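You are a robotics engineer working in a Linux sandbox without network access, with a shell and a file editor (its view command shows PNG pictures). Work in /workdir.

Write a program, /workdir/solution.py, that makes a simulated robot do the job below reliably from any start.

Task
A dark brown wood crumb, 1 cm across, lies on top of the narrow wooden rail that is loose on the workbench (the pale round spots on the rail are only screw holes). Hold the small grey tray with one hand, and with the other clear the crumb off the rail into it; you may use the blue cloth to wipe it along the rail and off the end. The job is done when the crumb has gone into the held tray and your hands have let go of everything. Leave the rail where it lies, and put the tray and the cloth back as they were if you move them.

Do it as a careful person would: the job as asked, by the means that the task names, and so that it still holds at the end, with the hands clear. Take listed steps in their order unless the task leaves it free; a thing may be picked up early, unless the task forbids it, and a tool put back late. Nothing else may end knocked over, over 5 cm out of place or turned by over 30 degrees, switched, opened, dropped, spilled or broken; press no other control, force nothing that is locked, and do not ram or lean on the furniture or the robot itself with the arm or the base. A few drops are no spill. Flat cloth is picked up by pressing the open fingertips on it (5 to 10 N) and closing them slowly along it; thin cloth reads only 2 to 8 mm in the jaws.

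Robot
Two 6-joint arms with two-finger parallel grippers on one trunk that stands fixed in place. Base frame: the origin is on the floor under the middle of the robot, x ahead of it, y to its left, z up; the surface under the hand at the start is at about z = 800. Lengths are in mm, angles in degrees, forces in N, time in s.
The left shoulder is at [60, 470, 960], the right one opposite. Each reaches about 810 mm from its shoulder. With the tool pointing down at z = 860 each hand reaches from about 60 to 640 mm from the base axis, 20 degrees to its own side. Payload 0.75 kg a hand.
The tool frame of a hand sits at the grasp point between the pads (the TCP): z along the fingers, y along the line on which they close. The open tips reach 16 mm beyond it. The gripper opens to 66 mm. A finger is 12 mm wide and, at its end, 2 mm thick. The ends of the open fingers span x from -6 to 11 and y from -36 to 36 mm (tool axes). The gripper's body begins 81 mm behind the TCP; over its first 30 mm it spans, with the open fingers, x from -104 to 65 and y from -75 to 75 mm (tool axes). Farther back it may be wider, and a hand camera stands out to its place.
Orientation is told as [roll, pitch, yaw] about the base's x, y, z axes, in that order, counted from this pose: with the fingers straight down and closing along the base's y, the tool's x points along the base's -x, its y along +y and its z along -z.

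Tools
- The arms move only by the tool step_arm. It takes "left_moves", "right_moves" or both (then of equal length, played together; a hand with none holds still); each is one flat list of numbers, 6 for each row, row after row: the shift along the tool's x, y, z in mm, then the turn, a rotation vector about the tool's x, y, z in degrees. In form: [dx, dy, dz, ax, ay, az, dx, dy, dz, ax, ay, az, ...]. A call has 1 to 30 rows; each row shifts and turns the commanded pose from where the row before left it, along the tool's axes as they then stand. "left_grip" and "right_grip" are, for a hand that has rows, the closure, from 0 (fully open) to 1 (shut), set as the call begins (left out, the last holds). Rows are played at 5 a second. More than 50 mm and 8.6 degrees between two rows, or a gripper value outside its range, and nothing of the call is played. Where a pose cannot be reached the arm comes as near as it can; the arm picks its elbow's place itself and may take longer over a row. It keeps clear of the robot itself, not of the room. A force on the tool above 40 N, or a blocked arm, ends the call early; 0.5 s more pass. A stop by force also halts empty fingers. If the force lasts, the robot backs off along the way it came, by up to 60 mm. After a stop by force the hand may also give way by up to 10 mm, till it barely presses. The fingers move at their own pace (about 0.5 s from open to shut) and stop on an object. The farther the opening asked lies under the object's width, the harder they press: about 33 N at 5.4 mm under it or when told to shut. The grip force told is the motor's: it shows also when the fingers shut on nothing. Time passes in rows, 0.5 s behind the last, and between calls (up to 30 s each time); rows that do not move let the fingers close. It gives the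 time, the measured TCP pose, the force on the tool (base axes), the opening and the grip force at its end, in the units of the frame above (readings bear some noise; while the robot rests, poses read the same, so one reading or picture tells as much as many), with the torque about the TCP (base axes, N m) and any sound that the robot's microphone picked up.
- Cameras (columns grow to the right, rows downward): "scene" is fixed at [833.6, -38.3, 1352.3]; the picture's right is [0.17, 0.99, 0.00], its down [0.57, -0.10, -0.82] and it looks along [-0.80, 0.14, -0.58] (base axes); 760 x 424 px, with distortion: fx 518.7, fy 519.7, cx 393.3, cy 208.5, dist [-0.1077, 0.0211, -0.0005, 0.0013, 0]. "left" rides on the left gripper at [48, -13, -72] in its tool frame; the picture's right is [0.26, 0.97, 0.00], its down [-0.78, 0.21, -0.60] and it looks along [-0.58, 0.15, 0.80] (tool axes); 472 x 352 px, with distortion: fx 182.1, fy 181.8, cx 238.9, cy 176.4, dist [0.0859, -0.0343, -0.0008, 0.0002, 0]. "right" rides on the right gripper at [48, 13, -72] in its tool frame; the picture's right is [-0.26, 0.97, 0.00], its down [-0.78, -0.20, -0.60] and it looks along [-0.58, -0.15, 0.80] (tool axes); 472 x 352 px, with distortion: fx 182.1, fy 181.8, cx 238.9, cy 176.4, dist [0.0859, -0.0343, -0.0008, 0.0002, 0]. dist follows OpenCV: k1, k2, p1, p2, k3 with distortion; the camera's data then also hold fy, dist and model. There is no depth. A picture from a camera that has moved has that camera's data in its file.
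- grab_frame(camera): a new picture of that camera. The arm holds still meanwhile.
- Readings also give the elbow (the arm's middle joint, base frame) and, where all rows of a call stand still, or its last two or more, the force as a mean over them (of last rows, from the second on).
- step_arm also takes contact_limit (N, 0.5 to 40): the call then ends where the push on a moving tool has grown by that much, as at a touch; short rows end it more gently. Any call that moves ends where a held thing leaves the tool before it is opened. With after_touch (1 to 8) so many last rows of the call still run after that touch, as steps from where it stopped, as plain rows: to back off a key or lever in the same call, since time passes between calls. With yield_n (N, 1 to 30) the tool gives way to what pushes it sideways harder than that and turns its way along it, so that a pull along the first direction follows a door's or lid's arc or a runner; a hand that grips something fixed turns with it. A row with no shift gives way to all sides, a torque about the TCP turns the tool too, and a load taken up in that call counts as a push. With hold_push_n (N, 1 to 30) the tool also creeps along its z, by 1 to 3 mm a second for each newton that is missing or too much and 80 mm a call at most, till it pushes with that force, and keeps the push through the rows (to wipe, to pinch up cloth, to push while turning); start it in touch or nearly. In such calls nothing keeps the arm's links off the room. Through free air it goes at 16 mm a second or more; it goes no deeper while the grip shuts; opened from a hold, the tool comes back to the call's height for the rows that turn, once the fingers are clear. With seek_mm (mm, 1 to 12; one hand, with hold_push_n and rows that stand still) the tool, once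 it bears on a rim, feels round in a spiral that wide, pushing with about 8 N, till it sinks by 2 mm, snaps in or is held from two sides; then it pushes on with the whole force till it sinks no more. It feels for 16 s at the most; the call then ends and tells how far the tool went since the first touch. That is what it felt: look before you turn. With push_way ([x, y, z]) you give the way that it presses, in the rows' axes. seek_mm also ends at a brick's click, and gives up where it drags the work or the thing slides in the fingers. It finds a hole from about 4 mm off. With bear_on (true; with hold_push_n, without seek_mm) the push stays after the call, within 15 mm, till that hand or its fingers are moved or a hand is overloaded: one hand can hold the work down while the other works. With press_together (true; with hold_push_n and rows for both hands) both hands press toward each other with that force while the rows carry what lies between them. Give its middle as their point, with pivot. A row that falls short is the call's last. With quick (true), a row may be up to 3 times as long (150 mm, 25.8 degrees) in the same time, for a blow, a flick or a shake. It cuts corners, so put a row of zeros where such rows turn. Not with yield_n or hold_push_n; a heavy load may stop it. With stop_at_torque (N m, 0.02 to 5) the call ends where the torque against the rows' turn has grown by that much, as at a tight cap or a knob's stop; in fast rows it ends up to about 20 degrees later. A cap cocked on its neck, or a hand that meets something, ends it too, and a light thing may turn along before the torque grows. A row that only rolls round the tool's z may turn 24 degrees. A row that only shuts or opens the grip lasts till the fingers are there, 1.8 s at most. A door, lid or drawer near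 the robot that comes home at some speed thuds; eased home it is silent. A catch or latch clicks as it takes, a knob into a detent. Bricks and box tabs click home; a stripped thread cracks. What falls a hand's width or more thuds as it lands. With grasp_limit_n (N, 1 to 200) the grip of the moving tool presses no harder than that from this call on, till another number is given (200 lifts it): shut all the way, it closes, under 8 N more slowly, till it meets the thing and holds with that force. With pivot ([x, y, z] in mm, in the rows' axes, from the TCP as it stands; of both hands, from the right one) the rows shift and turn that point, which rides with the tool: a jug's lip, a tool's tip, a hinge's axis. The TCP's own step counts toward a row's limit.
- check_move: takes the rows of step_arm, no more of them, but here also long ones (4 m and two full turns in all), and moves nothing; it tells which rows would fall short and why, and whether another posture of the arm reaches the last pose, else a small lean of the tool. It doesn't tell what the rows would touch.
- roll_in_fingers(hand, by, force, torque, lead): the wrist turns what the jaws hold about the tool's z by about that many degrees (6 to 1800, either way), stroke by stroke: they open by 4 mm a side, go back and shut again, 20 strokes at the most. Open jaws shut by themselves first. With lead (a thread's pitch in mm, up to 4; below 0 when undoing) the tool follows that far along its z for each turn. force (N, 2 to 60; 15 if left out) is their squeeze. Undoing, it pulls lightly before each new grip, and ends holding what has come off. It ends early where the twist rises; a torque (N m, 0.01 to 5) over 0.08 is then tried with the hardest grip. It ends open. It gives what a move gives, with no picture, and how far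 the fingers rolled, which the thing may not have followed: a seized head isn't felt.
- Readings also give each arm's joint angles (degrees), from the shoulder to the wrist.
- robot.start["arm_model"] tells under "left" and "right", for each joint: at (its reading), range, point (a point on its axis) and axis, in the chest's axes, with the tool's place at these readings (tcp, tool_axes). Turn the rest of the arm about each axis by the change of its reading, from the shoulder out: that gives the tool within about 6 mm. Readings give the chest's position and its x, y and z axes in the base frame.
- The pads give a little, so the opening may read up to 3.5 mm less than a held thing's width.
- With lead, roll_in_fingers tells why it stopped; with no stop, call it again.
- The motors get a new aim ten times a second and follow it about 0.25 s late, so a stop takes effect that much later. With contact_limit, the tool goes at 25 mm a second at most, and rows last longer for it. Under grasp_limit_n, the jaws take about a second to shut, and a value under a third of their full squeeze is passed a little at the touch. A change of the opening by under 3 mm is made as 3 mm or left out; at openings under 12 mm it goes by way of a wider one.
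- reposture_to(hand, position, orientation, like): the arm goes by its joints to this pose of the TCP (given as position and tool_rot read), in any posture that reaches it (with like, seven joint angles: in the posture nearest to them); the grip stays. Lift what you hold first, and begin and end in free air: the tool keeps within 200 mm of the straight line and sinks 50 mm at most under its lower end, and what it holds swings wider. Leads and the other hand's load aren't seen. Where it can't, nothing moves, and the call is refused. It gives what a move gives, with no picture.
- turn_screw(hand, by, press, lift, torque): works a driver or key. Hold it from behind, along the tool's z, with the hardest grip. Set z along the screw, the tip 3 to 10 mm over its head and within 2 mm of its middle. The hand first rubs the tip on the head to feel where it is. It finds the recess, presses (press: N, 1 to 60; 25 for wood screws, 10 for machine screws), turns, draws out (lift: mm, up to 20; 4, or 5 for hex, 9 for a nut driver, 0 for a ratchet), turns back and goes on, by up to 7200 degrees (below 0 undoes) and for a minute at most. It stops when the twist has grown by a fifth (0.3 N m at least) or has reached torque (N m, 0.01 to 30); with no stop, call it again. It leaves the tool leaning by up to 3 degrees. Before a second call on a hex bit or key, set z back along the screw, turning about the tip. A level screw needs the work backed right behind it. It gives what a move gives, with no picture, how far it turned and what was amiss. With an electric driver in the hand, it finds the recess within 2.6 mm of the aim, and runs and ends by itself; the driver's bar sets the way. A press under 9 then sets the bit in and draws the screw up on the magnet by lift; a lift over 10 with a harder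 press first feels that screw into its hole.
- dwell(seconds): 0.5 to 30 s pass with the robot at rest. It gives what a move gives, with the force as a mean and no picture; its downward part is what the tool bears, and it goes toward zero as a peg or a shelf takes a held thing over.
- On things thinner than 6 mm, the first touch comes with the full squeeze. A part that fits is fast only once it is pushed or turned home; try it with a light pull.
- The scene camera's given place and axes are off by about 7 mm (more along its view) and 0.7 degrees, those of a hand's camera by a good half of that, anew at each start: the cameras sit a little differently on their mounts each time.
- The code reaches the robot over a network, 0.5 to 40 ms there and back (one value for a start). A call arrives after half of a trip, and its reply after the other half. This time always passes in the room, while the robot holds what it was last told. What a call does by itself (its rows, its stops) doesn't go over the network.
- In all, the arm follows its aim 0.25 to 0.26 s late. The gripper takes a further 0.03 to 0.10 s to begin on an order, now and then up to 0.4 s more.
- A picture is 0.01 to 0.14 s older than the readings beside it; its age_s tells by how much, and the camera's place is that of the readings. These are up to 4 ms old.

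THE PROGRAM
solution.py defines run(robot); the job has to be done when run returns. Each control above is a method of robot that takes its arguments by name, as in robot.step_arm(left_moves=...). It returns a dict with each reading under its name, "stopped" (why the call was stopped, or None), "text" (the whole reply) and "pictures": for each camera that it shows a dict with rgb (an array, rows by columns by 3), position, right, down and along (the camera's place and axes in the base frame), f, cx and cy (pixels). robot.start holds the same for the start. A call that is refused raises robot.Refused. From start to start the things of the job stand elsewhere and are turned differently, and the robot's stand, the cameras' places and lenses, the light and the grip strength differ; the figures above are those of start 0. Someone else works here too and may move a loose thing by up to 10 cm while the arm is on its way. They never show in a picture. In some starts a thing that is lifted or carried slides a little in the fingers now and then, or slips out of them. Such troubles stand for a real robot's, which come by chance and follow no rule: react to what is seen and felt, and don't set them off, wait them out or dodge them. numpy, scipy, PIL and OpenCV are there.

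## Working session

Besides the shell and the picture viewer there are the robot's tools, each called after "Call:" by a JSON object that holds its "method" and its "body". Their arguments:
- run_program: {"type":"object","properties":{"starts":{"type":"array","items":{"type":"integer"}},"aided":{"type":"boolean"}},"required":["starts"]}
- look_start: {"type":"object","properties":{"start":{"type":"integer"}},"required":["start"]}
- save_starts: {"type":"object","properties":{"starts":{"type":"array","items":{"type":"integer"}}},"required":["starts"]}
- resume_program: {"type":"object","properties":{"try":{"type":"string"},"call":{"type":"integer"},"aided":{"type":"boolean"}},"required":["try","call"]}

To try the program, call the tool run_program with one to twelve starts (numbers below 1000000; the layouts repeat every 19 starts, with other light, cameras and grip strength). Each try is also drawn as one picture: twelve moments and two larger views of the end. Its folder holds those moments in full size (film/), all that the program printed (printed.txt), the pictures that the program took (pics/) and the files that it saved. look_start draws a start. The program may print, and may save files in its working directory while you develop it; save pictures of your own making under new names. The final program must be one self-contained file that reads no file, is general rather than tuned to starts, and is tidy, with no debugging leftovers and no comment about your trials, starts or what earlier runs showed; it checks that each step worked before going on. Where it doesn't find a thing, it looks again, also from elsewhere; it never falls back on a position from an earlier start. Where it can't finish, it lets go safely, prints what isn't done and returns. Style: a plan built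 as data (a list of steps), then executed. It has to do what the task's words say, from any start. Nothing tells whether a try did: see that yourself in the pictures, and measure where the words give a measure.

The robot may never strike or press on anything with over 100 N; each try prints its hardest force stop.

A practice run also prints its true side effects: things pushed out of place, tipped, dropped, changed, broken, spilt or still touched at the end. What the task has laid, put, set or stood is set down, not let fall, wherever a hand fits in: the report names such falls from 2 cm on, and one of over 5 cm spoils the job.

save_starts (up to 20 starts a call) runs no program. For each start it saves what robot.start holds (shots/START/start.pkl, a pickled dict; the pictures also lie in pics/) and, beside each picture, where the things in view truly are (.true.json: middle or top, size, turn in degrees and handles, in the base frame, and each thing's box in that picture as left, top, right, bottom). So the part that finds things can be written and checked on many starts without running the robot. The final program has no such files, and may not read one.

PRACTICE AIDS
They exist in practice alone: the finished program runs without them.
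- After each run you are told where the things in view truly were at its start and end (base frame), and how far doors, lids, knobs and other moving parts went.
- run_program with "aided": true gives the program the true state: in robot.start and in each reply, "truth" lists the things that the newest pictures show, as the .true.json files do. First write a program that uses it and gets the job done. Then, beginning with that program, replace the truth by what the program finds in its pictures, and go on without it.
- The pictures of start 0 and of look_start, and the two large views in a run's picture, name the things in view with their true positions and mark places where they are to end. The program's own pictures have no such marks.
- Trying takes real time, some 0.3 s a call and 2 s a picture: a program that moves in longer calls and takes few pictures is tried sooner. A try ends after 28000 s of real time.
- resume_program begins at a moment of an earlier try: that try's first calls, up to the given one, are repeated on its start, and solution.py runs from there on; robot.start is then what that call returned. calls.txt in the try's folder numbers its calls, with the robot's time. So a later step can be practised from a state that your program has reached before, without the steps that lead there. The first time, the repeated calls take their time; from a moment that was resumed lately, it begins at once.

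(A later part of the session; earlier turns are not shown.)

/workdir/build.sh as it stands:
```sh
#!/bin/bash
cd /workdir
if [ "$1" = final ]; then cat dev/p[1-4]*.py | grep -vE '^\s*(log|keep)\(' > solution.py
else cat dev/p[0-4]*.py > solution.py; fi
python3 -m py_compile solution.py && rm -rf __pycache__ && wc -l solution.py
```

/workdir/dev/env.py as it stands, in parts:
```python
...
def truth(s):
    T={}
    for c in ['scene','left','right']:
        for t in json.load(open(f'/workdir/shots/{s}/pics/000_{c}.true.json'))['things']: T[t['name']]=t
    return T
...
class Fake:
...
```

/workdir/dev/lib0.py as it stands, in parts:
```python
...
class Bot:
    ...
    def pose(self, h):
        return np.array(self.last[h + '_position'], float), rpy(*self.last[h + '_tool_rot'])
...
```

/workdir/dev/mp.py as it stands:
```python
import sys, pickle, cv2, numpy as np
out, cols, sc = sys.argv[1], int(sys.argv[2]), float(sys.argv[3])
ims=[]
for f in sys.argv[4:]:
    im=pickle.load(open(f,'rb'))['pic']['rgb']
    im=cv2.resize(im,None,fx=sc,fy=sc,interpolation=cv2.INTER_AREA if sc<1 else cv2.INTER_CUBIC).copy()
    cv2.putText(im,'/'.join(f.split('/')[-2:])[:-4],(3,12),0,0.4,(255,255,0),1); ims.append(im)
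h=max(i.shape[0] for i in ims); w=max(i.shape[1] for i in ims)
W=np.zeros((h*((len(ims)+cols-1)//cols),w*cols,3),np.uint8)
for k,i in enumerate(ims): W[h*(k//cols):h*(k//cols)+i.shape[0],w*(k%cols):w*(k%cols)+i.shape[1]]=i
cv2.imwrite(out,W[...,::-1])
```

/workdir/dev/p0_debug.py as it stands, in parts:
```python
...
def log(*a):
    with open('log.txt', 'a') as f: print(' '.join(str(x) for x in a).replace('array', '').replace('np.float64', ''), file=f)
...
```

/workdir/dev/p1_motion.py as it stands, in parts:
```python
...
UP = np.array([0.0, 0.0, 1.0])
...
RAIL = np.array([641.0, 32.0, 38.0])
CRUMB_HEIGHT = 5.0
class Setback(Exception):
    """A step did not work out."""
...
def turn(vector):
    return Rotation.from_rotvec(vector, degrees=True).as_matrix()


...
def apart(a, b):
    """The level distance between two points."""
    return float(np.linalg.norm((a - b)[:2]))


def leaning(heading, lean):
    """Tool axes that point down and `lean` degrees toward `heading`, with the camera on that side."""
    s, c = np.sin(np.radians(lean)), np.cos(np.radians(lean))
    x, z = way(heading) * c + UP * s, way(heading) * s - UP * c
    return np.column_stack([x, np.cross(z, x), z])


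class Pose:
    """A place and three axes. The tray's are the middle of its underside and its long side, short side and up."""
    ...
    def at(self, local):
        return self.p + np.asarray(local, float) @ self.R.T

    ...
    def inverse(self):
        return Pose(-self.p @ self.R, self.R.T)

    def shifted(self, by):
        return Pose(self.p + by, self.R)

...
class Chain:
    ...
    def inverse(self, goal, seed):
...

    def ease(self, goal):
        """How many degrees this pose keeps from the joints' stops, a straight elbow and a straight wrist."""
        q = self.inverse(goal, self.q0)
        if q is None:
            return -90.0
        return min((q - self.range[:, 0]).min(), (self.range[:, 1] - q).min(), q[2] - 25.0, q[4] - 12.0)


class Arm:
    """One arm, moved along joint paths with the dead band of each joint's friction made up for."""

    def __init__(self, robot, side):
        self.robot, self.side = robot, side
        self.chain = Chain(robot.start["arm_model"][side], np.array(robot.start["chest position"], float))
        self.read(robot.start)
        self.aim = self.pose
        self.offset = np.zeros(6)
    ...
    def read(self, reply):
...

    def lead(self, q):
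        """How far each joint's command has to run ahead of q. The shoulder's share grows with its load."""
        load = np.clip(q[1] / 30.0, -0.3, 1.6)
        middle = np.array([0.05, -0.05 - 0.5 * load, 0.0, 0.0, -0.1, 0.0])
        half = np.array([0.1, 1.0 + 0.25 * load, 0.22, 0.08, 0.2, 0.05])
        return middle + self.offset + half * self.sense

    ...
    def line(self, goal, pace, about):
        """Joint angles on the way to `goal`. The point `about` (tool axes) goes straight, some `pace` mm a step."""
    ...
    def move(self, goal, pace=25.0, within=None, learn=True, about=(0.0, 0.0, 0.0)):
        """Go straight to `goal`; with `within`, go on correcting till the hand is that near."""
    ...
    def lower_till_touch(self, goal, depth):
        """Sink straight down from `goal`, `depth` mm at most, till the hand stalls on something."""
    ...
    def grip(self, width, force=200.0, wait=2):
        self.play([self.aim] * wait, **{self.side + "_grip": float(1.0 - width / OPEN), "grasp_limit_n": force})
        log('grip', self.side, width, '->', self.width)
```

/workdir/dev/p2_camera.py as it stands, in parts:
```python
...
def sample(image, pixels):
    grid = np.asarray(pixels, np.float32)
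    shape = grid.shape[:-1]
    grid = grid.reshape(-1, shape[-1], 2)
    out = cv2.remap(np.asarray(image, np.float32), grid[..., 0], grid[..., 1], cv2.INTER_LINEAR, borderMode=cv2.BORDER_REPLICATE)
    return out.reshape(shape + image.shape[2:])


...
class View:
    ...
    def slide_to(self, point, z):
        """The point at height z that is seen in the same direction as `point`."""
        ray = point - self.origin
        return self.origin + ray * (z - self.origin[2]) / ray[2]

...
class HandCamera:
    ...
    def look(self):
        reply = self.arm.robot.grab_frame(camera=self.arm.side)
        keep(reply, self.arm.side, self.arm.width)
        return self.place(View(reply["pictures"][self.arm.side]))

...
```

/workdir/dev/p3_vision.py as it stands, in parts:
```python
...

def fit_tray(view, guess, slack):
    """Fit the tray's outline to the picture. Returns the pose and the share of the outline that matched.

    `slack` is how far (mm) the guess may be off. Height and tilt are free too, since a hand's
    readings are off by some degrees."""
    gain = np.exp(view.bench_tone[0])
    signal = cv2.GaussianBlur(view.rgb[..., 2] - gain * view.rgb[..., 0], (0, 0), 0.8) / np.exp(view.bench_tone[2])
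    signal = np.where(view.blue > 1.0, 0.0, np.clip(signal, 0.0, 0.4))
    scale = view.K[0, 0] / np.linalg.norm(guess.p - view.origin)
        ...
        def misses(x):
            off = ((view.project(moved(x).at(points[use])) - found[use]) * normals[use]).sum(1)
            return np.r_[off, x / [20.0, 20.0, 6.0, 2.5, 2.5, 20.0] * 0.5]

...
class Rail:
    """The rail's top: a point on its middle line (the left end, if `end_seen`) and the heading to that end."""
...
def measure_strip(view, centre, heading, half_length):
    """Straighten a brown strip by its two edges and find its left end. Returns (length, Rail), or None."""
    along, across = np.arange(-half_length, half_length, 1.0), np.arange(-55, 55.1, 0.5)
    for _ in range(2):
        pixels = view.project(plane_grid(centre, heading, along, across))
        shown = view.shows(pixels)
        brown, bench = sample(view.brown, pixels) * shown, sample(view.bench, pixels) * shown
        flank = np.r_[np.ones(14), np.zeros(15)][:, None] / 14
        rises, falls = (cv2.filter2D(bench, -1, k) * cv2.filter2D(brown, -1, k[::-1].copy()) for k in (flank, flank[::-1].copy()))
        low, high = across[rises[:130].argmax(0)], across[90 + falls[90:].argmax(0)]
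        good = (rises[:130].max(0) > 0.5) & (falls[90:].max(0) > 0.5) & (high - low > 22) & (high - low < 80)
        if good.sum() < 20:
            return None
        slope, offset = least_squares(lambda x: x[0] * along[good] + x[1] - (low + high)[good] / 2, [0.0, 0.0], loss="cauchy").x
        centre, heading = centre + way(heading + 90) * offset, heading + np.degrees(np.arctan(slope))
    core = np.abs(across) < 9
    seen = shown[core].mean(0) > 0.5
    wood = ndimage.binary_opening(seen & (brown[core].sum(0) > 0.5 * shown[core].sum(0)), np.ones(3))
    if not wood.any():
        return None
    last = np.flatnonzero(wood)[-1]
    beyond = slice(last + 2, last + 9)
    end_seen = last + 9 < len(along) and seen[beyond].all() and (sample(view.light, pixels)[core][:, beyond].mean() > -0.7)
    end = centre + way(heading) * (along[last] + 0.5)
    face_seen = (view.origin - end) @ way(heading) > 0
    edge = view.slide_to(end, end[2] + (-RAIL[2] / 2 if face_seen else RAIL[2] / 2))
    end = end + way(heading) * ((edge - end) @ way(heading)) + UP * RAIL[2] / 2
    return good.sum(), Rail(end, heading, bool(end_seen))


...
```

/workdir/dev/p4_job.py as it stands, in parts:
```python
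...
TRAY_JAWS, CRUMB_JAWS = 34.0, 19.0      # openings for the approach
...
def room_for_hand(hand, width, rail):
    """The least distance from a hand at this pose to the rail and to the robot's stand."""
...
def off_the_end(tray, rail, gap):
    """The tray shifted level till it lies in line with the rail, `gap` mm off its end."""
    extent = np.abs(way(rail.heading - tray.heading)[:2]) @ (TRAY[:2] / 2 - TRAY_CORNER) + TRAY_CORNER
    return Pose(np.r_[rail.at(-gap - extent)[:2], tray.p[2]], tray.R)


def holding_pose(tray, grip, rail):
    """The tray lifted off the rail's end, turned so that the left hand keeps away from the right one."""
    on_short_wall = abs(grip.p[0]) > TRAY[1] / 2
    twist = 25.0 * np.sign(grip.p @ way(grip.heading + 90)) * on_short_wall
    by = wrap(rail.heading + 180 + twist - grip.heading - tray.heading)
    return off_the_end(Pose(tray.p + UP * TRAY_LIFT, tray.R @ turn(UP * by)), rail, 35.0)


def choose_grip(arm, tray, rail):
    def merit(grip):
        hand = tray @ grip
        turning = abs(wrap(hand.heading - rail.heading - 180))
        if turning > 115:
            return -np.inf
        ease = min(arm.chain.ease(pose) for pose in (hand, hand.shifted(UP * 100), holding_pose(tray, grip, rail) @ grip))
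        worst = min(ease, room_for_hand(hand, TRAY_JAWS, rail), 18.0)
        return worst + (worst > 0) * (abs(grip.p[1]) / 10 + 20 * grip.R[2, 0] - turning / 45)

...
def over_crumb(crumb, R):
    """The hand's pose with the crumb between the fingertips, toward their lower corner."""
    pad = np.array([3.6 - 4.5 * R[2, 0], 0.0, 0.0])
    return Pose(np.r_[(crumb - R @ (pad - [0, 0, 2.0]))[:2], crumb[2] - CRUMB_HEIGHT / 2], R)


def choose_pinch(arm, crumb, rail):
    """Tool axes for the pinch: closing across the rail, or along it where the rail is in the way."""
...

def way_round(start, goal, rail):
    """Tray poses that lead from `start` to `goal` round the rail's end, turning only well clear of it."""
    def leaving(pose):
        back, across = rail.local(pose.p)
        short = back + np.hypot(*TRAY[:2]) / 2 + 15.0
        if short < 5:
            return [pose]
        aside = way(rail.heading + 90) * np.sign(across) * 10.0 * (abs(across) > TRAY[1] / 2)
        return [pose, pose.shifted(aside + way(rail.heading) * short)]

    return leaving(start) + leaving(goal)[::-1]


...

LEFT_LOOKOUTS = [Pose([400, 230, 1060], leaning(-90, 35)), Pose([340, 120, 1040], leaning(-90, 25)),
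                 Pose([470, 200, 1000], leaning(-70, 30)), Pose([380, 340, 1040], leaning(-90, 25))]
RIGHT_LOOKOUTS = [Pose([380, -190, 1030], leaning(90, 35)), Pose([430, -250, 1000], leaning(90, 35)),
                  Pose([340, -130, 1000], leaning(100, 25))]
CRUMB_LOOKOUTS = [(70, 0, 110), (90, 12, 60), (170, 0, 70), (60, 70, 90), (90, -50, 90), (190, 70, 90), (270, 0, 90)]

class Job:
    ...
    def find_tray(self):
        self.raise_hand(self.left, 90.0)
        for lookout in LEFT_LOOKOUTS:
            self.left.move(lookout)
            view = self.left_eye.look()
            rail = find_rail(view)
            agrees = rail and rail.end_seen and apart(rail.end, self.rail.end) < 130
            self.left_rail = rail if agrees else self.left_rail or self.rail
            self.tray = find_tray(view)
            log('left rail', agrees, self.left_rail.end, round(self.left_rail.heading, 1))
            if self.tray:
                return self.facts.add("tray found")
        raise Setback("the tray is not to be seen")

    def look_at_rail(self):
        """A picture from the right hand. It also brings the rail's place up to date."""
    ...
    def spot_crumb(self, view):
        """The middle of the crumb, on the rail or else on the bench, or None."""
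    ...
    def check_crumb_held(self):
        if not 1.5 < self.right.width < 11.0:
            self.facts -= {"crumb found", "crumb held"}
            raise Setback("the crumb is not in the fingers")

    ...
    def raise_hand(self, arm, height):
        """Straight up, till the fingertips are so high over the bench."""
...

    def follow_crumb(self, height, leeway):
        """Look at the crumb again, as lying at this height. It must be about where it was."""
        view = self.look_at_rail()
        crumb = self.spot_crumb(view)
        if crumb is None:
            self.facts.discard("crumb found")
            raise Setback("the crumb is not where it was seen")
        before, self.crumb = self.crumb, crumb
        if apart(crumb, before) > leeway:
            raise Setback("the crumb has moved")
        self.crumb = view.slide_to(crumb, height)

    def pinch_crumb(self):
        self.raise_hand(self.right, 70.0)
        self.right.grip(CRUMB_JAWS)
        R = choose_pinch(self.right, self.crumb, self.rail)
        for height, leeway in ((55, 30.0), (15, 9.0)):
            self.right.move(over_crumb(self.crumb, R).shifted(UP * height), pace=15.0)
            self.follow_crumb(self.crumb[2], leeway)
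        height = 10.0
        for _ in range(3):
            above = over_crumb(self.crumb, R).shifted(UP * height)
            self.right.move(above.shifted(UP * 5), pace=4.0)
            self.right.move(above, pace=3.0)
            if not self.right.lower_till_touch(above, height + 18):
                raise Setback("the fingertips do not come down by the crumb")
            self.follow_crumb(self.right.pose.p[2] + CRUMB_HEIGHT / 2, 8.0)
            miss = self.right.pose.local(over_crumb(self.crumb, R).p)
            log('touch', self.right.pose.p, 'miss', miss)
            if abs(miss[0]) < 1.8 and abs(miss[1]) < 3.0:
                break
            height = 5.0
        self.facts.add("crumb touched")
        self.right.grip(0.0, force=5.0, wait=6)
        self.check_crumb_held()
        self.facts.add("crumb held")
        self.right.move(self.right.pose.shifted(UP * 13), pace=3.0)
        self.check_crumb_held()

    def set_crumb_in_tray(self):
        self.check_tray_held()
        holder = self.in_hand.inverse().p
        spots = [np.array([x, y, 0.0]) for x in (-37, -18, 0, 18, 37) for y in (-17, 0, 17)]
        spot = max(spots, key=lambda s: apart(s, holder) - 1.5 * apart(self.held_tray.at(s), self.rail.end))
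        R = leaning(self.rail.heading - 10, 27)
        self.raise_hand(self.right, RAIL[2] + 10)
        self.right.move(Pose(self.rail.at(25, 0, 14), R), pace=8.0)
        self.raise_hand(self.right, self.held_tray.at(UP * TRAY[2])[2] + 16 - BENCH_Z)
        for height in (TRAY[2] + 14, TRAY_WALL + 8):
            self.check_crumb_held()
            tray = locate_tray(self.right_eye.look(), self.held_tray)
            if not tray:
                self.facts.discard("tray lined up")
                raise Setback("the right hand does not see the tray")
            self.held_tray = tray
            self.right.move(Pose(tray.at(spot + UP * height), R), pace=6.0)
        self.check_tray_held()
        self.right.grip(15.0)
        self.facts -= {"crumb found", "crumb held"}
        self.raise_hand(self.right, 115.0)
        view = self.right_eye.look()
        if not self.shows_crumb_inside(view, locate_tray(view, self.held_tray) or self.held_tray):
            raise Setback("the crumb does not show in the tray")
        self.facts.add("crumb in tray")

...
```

```bash
cd /workdir; python3 - <<'E'
s=open('dev/p1_motion.py').read()
a=s.index("    def ease(self, goal):"); b=s.index("class Arm:")
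s=s[:a].rstrip()+"\n\n\n"+s[b:]
s=s.replace('''    def lead(self, q):''','''    def ease(self, goal):
        """How many degrees this pose keeps from the joints' stops, a straight elbow and a straight wrist."""
        q = self.chain.inverse(goal, self.q)
        if q is None:
            return -90.0
        return min((q - self.chain.range[:, 0]).min(), (self.chain.range[:, 1] - q).min(), q[2] - 25.0, q[4] - 12.0)

    def lead(self, q):''')
open('dev/p1_motion.py','w').write(s)
s=open('dev/p4_job.py').read()
s=s.replace("arm.chain.ease","arm.ease")
s=s.replace('''till it lies in line with the rail, `gap` mm off its end."""''','''till it lies `gap` mm off the rail's end, a little to the robot's side."""''')
s=s.replace("rail.at(-gap - extent)[:2]","rail.at(-gap - extent, 15.0)[:2]")
s=s.replace('''def way_round(''','''def choose_release(arm, tray, holder, R):
    """A spot on the tray's floor (its axes) that is in easy reach, and far from the walls and the other hand."""
    def merit(spot):
        return min(arm.ease(Pose(tray.at(spot), R)), 15.0) + apart(spot, holder) / 10

    return max((np.array([x, y, 0.0]) for x in (-37, -18, 0, 18, 37) for y in (-17, 0, 17)), key=merit)


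def way_round(''')
a=s.index("        holder = self.in_hand.inverse().p"); b=s.index("        self.raise_hand(self.right, RAIL[2] + 10)")
s=s[:a]+'''        R = leaning(self.rail.heading - 15, 27)
        spot = choose_release(self.right, self.held_tray, self.in_hand.inverse().p, R)
'''+s[b:]
s=s.replace("+ apart(spot, holder) / 10","+ (apart(spot, holder) - apart(tray.at(spot), arm.pose.p)) / 10")
open('dev/p4_job.py','w').write(s)
E
./build.sh; python3 - <<'E'
exec(open('/workdir/dev/env.py').read())
for s in range(19):
    T=truth(s); t=T['screw tray']; r=T['aft toe rail']
    rb=Fake(pickle.load(open(f'/workdir/shots/{s}/start.pkl','rb'))); L=Arm(rb,'left'); A=Arm(rb,'right')
    L.q=L.line(LEFT_LOOKOUTS[0],25,np.zeros(3))[-1]; A.q=A.line(RIGHT_LOOKOUTS[0],25,np.zeros(3))[-1]
    tray=Pose(np.r_[t['centre'][:2],800],turn(UP*t['yaw'])); rail=Rail(np.array([r['centre'][0],r['centre'][1]+320,838.]),90,True)
    g=choose_grip(L,tray,rail); h=tray@g; H=off_the_end(holding_pose(tray,g,rail),rail,12); hp=H@g
    A.pose=Pose(rail.at(50),np.eye(3)); R=leaning(75,27); sp=choose_release(A,H,g.p,R)
    print(s,tray.p[:2],rail.end[:2],g.p[:2],round(h.heading),round(np.degrees(np.arcsin(g.R[2,0]))),'ease',[round(L.ease(x)) for x in (h,h.shifted(UP*110),hp)],'room',round(room_for_hand(h,34,rail)),'hold',hp.p[:2],round(hp.heading),'rel',H.at(sp)[:2],[round(A.ease(Pose(H.at(sp+UP*z),R))) for z in (10,97)])
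E
```

```text
1034 solution.py
0 [367. 100.] [420.  20.] [-26.  -43.5] -166 28 ease [27, 29, 24] room 89 hold [361.5 123. ] -90 rel [422.  60.] [21, 21]
1 [410. 134.] [420.  20.] [ 63.5 -10. ] -118 28 ease [40, 55, 39] room 110 hold [351.7 132.9] -115 rel [431.3  65.9] [19, 20]
2 [526.  69.] [420. -30.] [-63.5 -10. ] -52 28 ease [25, 20, 21] room 151 hold [458.3  82.9] -65 rel [378.7  15.9] [25, 23]
3 [345.  69.] [470.  20.] [26.  43.5] -174 28 ease [23, 25, 30] room 44 hold [411.5 123. ] -90 rel [455.  60.] [16, 13]
4 [286. 102.] [420.  20.] [26.  43.5] -141 28 ease [44, 54, 24] room 61 hold [361.5 123. ] -90 rel [422.  60.] [21, 21]
5 [312.  17.] [420.  20.] [26.  43.5] -156 28 ease [29, 37, 24] room 47 hold [361.5 123. ] -90 rel [422.  60.] [21, 21]
6 [567. 106.] [470.  20.] [-26.  -43.5] -83 28 ease [28, 36, 30] room 98 hold [411.5 123. ] -90 rel [455.  60.] [16, 13]
7 [381. 132.] [420.  20.] [63.5 10. ] -139 28 ease [21, 27, 19] room 49 hold [458.3 132.9] -65 rel [378.7  65.9] [21, 18]
8 [430. 104.] [420.  20.] [-26.   43.5] -93 28 ease [32, 41, 34] room 103 hold [448.5 123. ] -90 rel [388.  60.] [22, 19]
9 [364.  63.] [470. -30.] [-63.5  10. ] -143 28 ease [36, 46, 34] room 104 hold [401.7  82.9] -115 rel [481.3  15.9] [20, 22]
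10 [504.  97.] [470.  20.] [-63.5  10. ] -87 28 ease [29, 43, 39] room 77 hold [401.7 132.9] -115 rel [481.3  65.9] [7, -90]
11 [309.  93.] [420.  20.] [63.5 10. ] -133 28 ease [29, 38, 19] room 26 hold [458.3 132.9] -65 rel [378.7  65.9] [21, 18]
12 [305. 153.] [420.  20.] [-26.   43.5] -162 28 ease [30, 35, 34] room 72 hold [448.5 123. ] -90 rel [388.  60.] [22, 19]
13 [565. 155.] [470.  20.] [ 63.5 -10. ] -66 28 ease [23, 38, 39] room 103 hold [401.7 132.9] -115 rel [481.3  65.9] [7, -90]
14 [511. 113.] [420.  20.] [26.  43.5] -136 28 ease [16, 17, 24] room 142 hold [361.5 123. ] -90 rel [422.  60.] [21, 21]
15 [328. 136.] [420. -30.] [-26.   43.5] -102 28 ease [31, 46, 33] room 121 hold [448.5  73. ] -90 rel [388.  10.] [25, 25]
16 [368. 105.] [420.  20.] [63.5 10. ] -109 28 ease [31, 40, 19] room 61 hold [458.3 132.9] -65 rel [378.7  65.9] [21, 18]
17 [323. 132.] [420. -30.] [26.  43.5] -156 28 ease [39, 42, 25] room 111 hold [361.5  73. ] -90 rel [422.  10.] [29, 27]
18 [365.  78.] [470. -30.] [-26.   43.5] -129 28 ease [24, 32, 26] room 83 hold [498.5  73. ] -90 rel [438.  10.] [27, 28]
```

```bash
cd /workdir; python3 - <<'E'
s=open('dev/p4_job.py').read()
s=s.replace("rail.at(-gap - extent, 15.0)[:2]","rail.at(-gap - extent, 25.0)[:2]")
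s=s.replace("""        self.raise_hand(self.right, 115.0)
        view""","""        self.right.move(self.right.pose.shifted(UP * 15 - R[:, 2] * 60), pace=8.0)
        view""")
open('dev/p4_job.py','w').write(s)
E
./build.sh
```

```text
1034 solution.py
```

Call:
{"method": "run_program", "body": {"starts": [0,10], "aided": true}}

```text
start 0: the program ran to its end; ended at 131 s after 113 calls; force stops 0; side effects: none; picture: runs/010_start0/film.png
truly, at the start (base frame, mm): screw tray middle [367.0, 100.0, 816.0], turned -166.0 degrees; bung chip middle [420.0, -30.0, 840.0], turned 90.0 degrees; aft toe rail middle [420.0, -300.0, 819.0], turned 90.0 degrees; microfibre cloth middle [449.0, 401.0, 803.0], its own corners [[636.0, 256.0, 804.0], [593.0, 577.0, 803.0], [273.0, 540.0, 804.0], [315.0, 220.0, 803.0]], 100% lying open; flat pry bar middle [625.0, -131.0, 812.0], turned 90.0 degrees; battery pack middle [530.0, -390.0, 822.0], turned 180.0 degrees; toe rail screw middle [688.0, 293.0, 807.0], turned 90.0 degrees
truly, at the end (base frame, mm): screw tray middle [369.0, 99.0, 816.0], turned -166.0 degrees; bung chip middle [342.0, 73.0, 806.0], turned 0.0 degrees; aft toe rail middle [419.0, -300.0, 819.0], turned 90.0 degrees; flat pry bar middle [625.0, -131.0, 812.0], turned 90.0 degrees; spare pack release button middle [473.0, -390.0, 825.0], slid to -0.0 (shut 0.0, open 4.0); battery pack middle [530.0, -390.0, 822.0], turned 180.0 degrees; microfibre cloth middle [449.0, 401.0, 803.0], its own corners [[636.0, 256.0, 804.0], [593.0, 577.0, 803.0], [273.0, 540.0, 804.0], [315.0, 220.0, 803.0]], 100% lying open; forward toe rail middle [688.0, -352.0, 819.0], turned 90.0 degrees; toe rail screw middle [688.0, 293.0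, 807.0], turned 90.0 degrees; long screwdriver middle [745.0, 19.0, 813.0], turned -92.0 degrees; battery charger middle [560.0, -535.0, 824.0], turned 90.0 degrees; sanding block middle [755.0, 310.0, 815.0], turned 92.0 degrees
truly, parts that move: spare pack release button slides from 0 (shut) to 4 (open) mm: -0 at the start, -0 to -0 on the way, -0 at the end
Setback (pinch the crumb): the crumb is not in the fingers
Done: the crumb is in the tray, and the tray is back in its place.

start 10: the program ran to its end; ended at 16 s after 14 calls; force stops 0; side effects: none; picture: runs/010_start10/film.png
truly, at the start (base frame, mm): screw tray middle [504.0, 97.0, 816.0], turned 3.0 degrees; aft toe rail middle [470.0, -300.0, 819.0], turned 90.0 degrees; microfibre cloth middle [499.0, 401.0, 803.0], its own corners [[686.0, 256.0, 804.0], [643.0, 577.0, 803.0], [323.0, 540.0, 804.0], [365.0, 220.0, 803.0]], 100% lying open
truly, at the end (base frame, mm): screw tray middle [504.0, 97.0, 816.0], turned 3.0 degrees; bung chip middle [470.0, -30.0, 840.0], turned 90.0 degrees; aft toe rail middle [470.0, -300.0, 819.0], turned 90.0 degrees; spare pack release button middle [523.0, -390.0, 825.0], slid to -0.0 (shut 0.0, open 4.0); flat pry bar middle [675.0, -131.0, 812.0], turned 90.0 degrees; battery pack middle [580.0, -390.0, 822.0], turned 180.0 degrees; microfibre cloth middle [499.0, 401.0, 803.0], its own corners [[686.0, 256.0, 804.0], [643.0, 577.0, 803.0], [323.0, 540.0, 804.0], [365.0, 220.0, 803.0]], 100% lying open
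truly, parts that move: spare pack release button slides from 0 (shut) to 4 (open) mm: -0 at the start, -0 to -0 on the way, -0 at the end
Setback (find the rail): the rail's end is not to be seen
Setback (find the rail): the rail's end is not to be seen
Not done: find the rail; find the tray; take hold of the tray; bring the tray to the rail; line the tray up with the rail's end; find the crumb; pinch the crumb; set the crumb down in the tray; put the tray back; clear the hands
```

```bash
cd /workdir; for s in 0 10; do echo == $s; grep -v '^move' runs/010_start$s/log.txt | sed 's/[()]//g; s/  */ /g'| cut -c1-170 | head -90; done
```

```text
== 0
STEP find the rail
LOOK 1 right tray [367, 100, 816] -166 0 chip [420, -30, 840] 90 0
rail [425.6 24.7 838. ] 89.1
STEP find the tray
LOOK 2 left tray [367, 100, 816] -166 0 chip [420, -30, 840] 90 0
find_tray 1.39 0.99 [361.3 92.5 809.1] 12.6
left rail False [425.6 24.7 838. ] 89.1
STEP take hold of the tray
grip choice [26. 43.5 10. ] -167 merit 30.0
LOOK 3 left tray [367, 100, 816] -166 0 chip [420, -30, 840] 90 0
locate_tray 1.0 [363.6 97.9 809. ] 13.9 tilt [1.3 1.9]
grip left 34.0 -> 34.1
LOOK 4 left tray [367, 100, 816] -166 0 chip [420, -30, 840] 90 0
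locate_tray 1.0 [365.3 98.6 807.1] 14.4 tilt [0.8 2.6]
LOOK 5 left tray [367, 100, 816] -166 0 chip [420, -30, 840] 90 0
locate_tray 1.0 [365.5 98.5 807.4] 14.3 tilt [1.3 3. ]
LOOK 6 left tray [367, 100, 816] -166 0 chip [420, -30, 840] 90 0
locate_tray 0.79 [367.6 99.5 806.4] 14.5 tilt [1.6 3. ]
grip left 0.0 -> 1.8
LOOK 7 left tray [365, 101, 835] -166 1 chip [420, -30, 840] 90 0
in hand 0.67 width 1.8 slid [-1.4 -0.8 -3.3] [ 1.1 -0.1 0.1]
STEP bring the tray to the rail
LOOK 8 left tray [400, 126, 837] -91 2 chip [420, -30, 840] 90 0
in hand 0.69 width 1.8 slid [-0. 0.2 1. ] [-0.6 0.2 -0. ]
STEP line the tray up with the rail's end
LOOK 9 right tray [399, 126, 837] -91 2 chip [420, -30, 840] 90 0
locate_tray 0.96 [399.1 135.4 819.7] 88.9 tilt [-0.4 1.9]
line up [ -2.2 -27.8 0. ]
LOOK 10 right tray [396, 101, 832] -91 1 chip [420, -30, 840] 90 0
locate_tray 0.9 [398.3 107.4 823.4] 89.0 tilt [0.4 0.9]
line up [0.9 0.1 0. ]
STEP find the crumb
grip right 66.0 -> 66.0
LOOK 11 right tray [396, 100, 833] -91 1 chip [420, -30, 840] 90 0
spots [0.22, [422.4, -25.2, 840.5], 0.18, [418.8, 28. , 840.5], 0.14, [425.6, 27.7, 840.5]] []
STEP pinch the crumb
grip right 19.0 -> 19.0
pinch choice -5 14 14.0
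LOOK 12 right tray [397, 100, 833] -91 2 chip [420, -30, 840] 90 0
spots [0.34, [422.7, -24.9, 840.5], 0.08, [425.6, 27.4, 840.5], 0.06, [414.5, 26.9, 840.5]] []
LOOK 13 right tray [397, 99, 833] -91 2 chip [420, -30, 840] 90 0
spots [0.48, [420.4, -23.8, 840.5], 0.13, [433.7, -15.6, 840.5], 0.08, [413.7, 25.9, 840.5]] []
LOOK 14 right tray [397, 99, 833] -91 2 chip [420, -30, 841] 90 0
spots [0.26, [418. , -21.4, 840.5], 0.14, [432. , -13.5, 840.5], 0.07, [422.4, 27.1, 840.5]] []
touch [421.5 -25.3 840.5] miss [ 2. -3.4 0.5]
LOOK 15 right tray [397, 98, 833] -91 2 chip [420, -30, 840] 90 0
spots [0.23, [415.1, -17.1, 840.5], 0.15, [431.7, -8.6, 840.5], 0.07, [412.7, 24.9, 840.5]] []
touch [419.8 -20.4 840.8] miss [ 1.4 -4.5 0.3]
LOOK 16 right tray [397, 98, 833] -91 2 chip [420, -30, 840] 90 0
spots [0.16, [412.9, -11.7, 840.5], 0.11, [432.4, -3.6, 840.5], 0.1, [411.6, 24.6, 840.5]] []
touch [417.6 -14.9 840.7] miss [ 1.3 -4.4 0.3]
grip right 0.0 -> 0.0
SETBACK the crumb is not in the fingers
LOOK 17 left tray [397, 98, 832] -91 2 chip [420, -31, 840] 85 0
in hand 0.69 width 1.8 slid [-0. 0.2 1.1] [-0.8 0. -0. ]
STEP find the crumb
grip right 66.0 -> 65.8
LOOK 18 right tray [397, 98, 832] -91 1 chip [420, -31, 840] 85 0
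locate_tray 1.0 [400.1 105.2 823.3] 89.0 tilt [-0.6 0.4]
inside [0.34, [23.6, 41.6, 4.5], 0.24, [-63.4, -16.1, 4.5], 0.18, [-48.8, 40.6, 4.5]]
spots [0.21, [422.8, -26.3, 840.5], 0.1, [ 412.9, -296.7, 840.5], 0.09, [411.1, -60.5, 840.5]] []
STEP pinch the crumb
grip right 19.0 -> 18.7
pinch choice -5 14 14.0
LOOK 19 right tray [397, 98, 832] -91 1 chip [420, -31, 840] 85 0
spots [0.42, [422.4, -26.4, 840.5], 0.09, [420.2, 27.6, 840.5], 0.04, [432.7, -14. , 840.5]] []
LOOK 20 right tray [397, 98, 832] -91 1 chip [420, -31, 840] 85 0
spots [0.57, [421. , -25.6, 840.5], 0.13, [431.8, -14.9, 840.5], 0.1, [422.1, 27.2, 840.5]] []
LOOK 21 right tray [397, 98, 831] -91 1 chip [420, -31, 840] 85 0
spots [0.31, [419.9, -23.2, 840.5], 0.14, [430.8, -14.7, 840.5], 0.1, [419.8, 27.4, 840.5]] []
touch [420.4 -26.2 840.3] miss [ 1.4 -0.5 0.4]
grip right 0.0 -> 4.7
STEP set the crumb down in the tray
LOOK 22 left tray [397, 98, 831] -91 1 chip [423, -33, 851] 82 1
in hand 0.69 width 1.8 slid [0. 0.1 1. ] [-0.8 0. 0. ]
LOOK 23 right tray [397, 98, 831] -91 1 chip [419, 0, 865] 74 12
locate_tray 0.81 [399.7 105.5 825.1] 89.1 tilt [-9.3 0.2]
LOOK 24 right tray [397, 98, 831] -91 1 chip [410, 62, 868] 75 12
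locate_tray 0.74 [396.5 104.6 820.7] 88.8 tilt [-1.7 -0.2]
LOOK 25 left tray [397, 98, 831] -91 1 chip [415, 65, 831] 75 13
in hand 0.69 width 1.8 slid [0.2 0. 0.7] [-0.6 -0.2 0.1]
grip right 15.0 -> 15.6
LOOK 26 right tray [397, 98, 831] -91 1 chip [415, 66, 822] 75 1
locate_tray 0.82 [397.3 105.6 821. ] 89.0 tilt [-0.8 -0.1]
inside [1.02, [-32.4, -18.1, 4.5], 0.21, [24.2, 44.7, 4.5], 0.18, [57.9, 34.4, 4.5]]
STEP put the tray back
LOOK 27 left tray [366, 101, 833] -166 1 chip [339, 75, 823] 0 1
in hand 0.69 width 1.8 slid [-0.1 -0. -0.4] [ 0.2 -0.1 -0.2]
set down True [ 1.8 -1.4 -8.3]
grip left 34.0 -> 33.8
== 10
STEP find the rail
LOOK 1 right tray [504, 97, 816] 3 0 chip [470, -30, 840] 90 0
LOOK 2 right tray [504, 97, 816] 3 0 chip [470, -30, 840] 90 0
LOOK 3 right tray [504, 97, 816] 3 0 chip [470, -30, 840] 90 0
SETBACK the rail's end is not to be seen
STEP find the rail
LOOK 4 right tray [504, 97, 816] 3 0 chip [470, -30, 840] 90 0
LOOK 5 right tray [504, 97, 816] 3 0 chip [470, -30, 840] 90 0
LOOK 6 right tray [504, 97, 816] 3 0 chip [470, -30, 840] 90 0
SETBACK the rail's end is not to be seen
```

```bash
cd /workdir; cat > dev/crop.py <<'E'
# crop.py out cols scale x0 y0 x1 y1 gain files...
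import sys,pickle,cv2,numpy as np
out,cols,sc=sys.argv[1],int(sys.argv[2]),float(sys.argv[3]); x0,y0,x1,y1=map(int,sys.argv[4:8]); g=float(sys.argv[8])
ims=[]
for f in sys.argv[9:]:
    im=pickle.load(open(f,'rb'))['pic']['rgb'][y0:y1,x0:x1]
    im=cv2.resize(np.clip(im*g,0,255).astype(np.uint8),None,fx=sc,fy=sc,interpolation=cv2.INTER_CUBIC)
    cv2.putText(im,f.split('start')[-1][:-4],(3,12),0,0.4,(255,255,0),1); ims.append(im)
while len(ims)%cols: ims.append(ims[0]*0)
cv2.imwrite(out,np.vstack([np.hstack(ims[i:i+cols]) for i in range(0,len(ims),cols)])[...,::-1])
E
python3 dev/crop.py /tmp/a.png 6 2.6 175 105 285 205 1.7 runs/010_start0/v01[3-6]*.pkl runs/010_start0/v02[01]*.pkl;  python3 dev/mp.py /tmp/b.png 4 0.9 runs/010_start10/v00[1-2]*.pkl runs/010_start0/v00{2,7,9}*.pkl runs/010_start0/v02{3,4,6}*.pkl; python3 -c "
import cv2,numpy as np
a=cv2.imread('/tmp/a.png');b=cv2.imread('/tmp/b.png');w=min(a.shape[1],b.shape[1]);cv2.imwrite('/tmp/a.png',np.vstack([a[:,:w],b[:,:w]]))"
```

```text
(no output)
```

View /tmp/a.png

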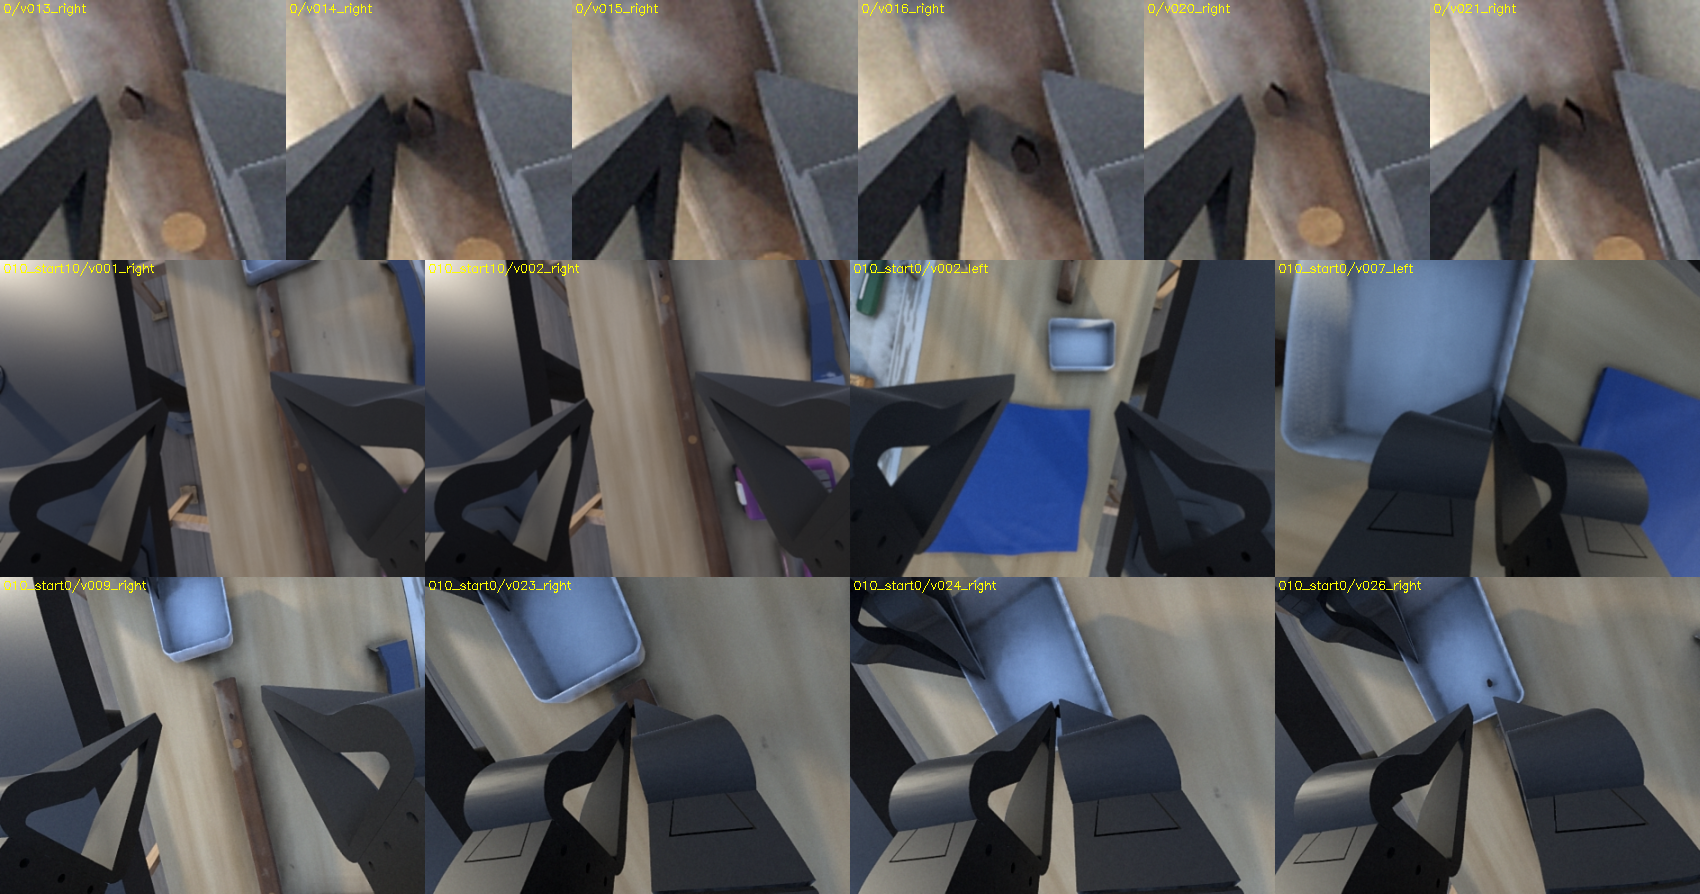

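```bash
cd /workdir; python3 - <<'E'
s=open('dev/p4_job.py').read()
a=s.index("LEFT_LOOKOUTS ="); b=s.index("CRUMB_LOOKOUTS =")
s=s[:a]+'''LEFT_LOOKOUTS = [Pose([410, 270, 1060], leaning(-90, 45)), Pose([340, 140, 1040], leaning(-90, 35)),
                 Pose([480, 200, 1000], leaning(-70, 35)), Pose([400, 380, 1040], leaning(-90, 35))]
RIGHT_LOOKOUTS = [Pose([400, -160, 1020], leaning(90, 42)), Pose([460, -110, 990], leaning(90, 38)),
                  Pose([360, -260, 1000], leaning(90, 42)), Pose([350, -60, 1000], leaning(90, 38))]
'''+s[b:]
s=s.replace("self.left_rail = rail if agrees else self.left_rail or self.rail","self.left_rail = Rail(rail.end, self.rail.heading, True) if agrees else self.left_rail or self.rail")
a=s.index("    def follow_crumb("); b=s.index('        self.facts.add("crumb touched")')
s=s[:a]+'''    def hover_over_crumb(self, R):
        """Come down over the crumb in two looks; it must stay about where it was. Returns the last view."""
        for height, leeway in ((55, 30.0), (14, 8.0)):
            self.right.move(over_crumb(self.crumb, R).shifted(UP * height), pace=15.0)
            view = self.look_at_rail()
            before, self.crumb = self.crumb, self.spot_crumb(view)
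            if self.crumb is None:
                self.facts.discard("crumb found")
                raise Setback("the crumb is not where it was seen")
            if apart(self.crumb, before) > leeway:
                raise Setback("the crumb has moved")
        return view

    def pinch_crumb(self):
        self.raise_hand(self.right, 70.0)
        self.right.grip(CRUMB_JAWS)
        R = choose_pinch(self.right, self.crumb, self.rail)
        view = self.hover_over_crumb(R)
        goal, height, correction = over_crumb(self.crumb, R), 11.0, np.zeros(3)
        for _ in range(3):
            above = goal.shifted(correction + UP * height)
            self.right.move(above.shifted(UP * 6), pace=4.0)
            self.right.move(above, pace=3.0)
            if not self.right.lower_till_touch(above, height + 18):
                raise Setback("the fingertips do not come down by the crumb")
            goal = over_crumb(view.slide_to(self.crumb, self.right.pose.p[2] + CRUMB_HEIGHT / 2), R)
            miss = goal.p - self.right.pose.p
            log('touch', self.right.pose.p, 'miss', miss @ R)
            log('touch look', self.right_eye.look() and '')
            if abs(miss @ R[:, 0]) < 1.8 and abs(miss @ R[:, 1]) < 3.0:
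                break
            height, correction = 5.0, 0.5 * (goal.p - above.p + miss) * [1, 1, 0] + correction * 0
'''+s[b:]
# correction: aim where the next descent should land on the goal
s=s.replace("height, correction = 5.0, 0.5 * (goal.p - above.p + miss) * [1, 1, 0] + correction * 0","height, correction = 5.0, 0.5 * (above.p - self.right.pose.p) * [1, 1, 0]")
s=s.replace("""        self.check_crumb_held()
        self.facts.add("crumb held")""","""        log('pinched look', self.right_eye.look() and '')
        self.check_crumb_held()
        self.facts.add("crumb held")""")
open('dev/p4_job.py','w').write(s)
s=open('dev/p3_vision.py').read()
s=s.replace("""    beyond = slice(last + 2, last + 9)
    end_seen = last + 9 < len(along) and seen[beyond].all() and (sample(view.light, pixels)[core][:, beyond].mean() > -0.7)
""","""    lit = sample(view.light, pixels)[core].mean(0) > -0.7
    end_seen = last + 9 < len(along) and seen[last + 2:last + 9].all() and (lit & seen)[last + 3:last + 30].any()
""")
s=s.replace("""def fit_tray(view, guess, slack):""","""def fit_tray(view, guess, slack, tilt_slack=2.5):""")
s=s.replace("x / [20.0, 20.0, 6.0, 2.5, 2.5, 20.0] * 0.5]","x / [20.0, 20.0, 6.0, tilt_slack, tilt_slack, 20.0] * 0.5]")
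open('dev/p3_vision.py','w').write(s)
E
cat > dev/lg.sh <<'E'
#!/bin/bash
# lg.sh RUN pattern  -> compact log of all starts of a run
for d in /workdir/runs/$1_start*; do echo "== ${d##*/}"; grep -E "$2" $d/log.txt | sed 's/[()]//g; s/  */ /g; s/\[ /[/g' | cut -c1-${3:-150}; done
E
chmod +x dev/lg.sh; ./build.sh
```

```text
1035 solution.py
```

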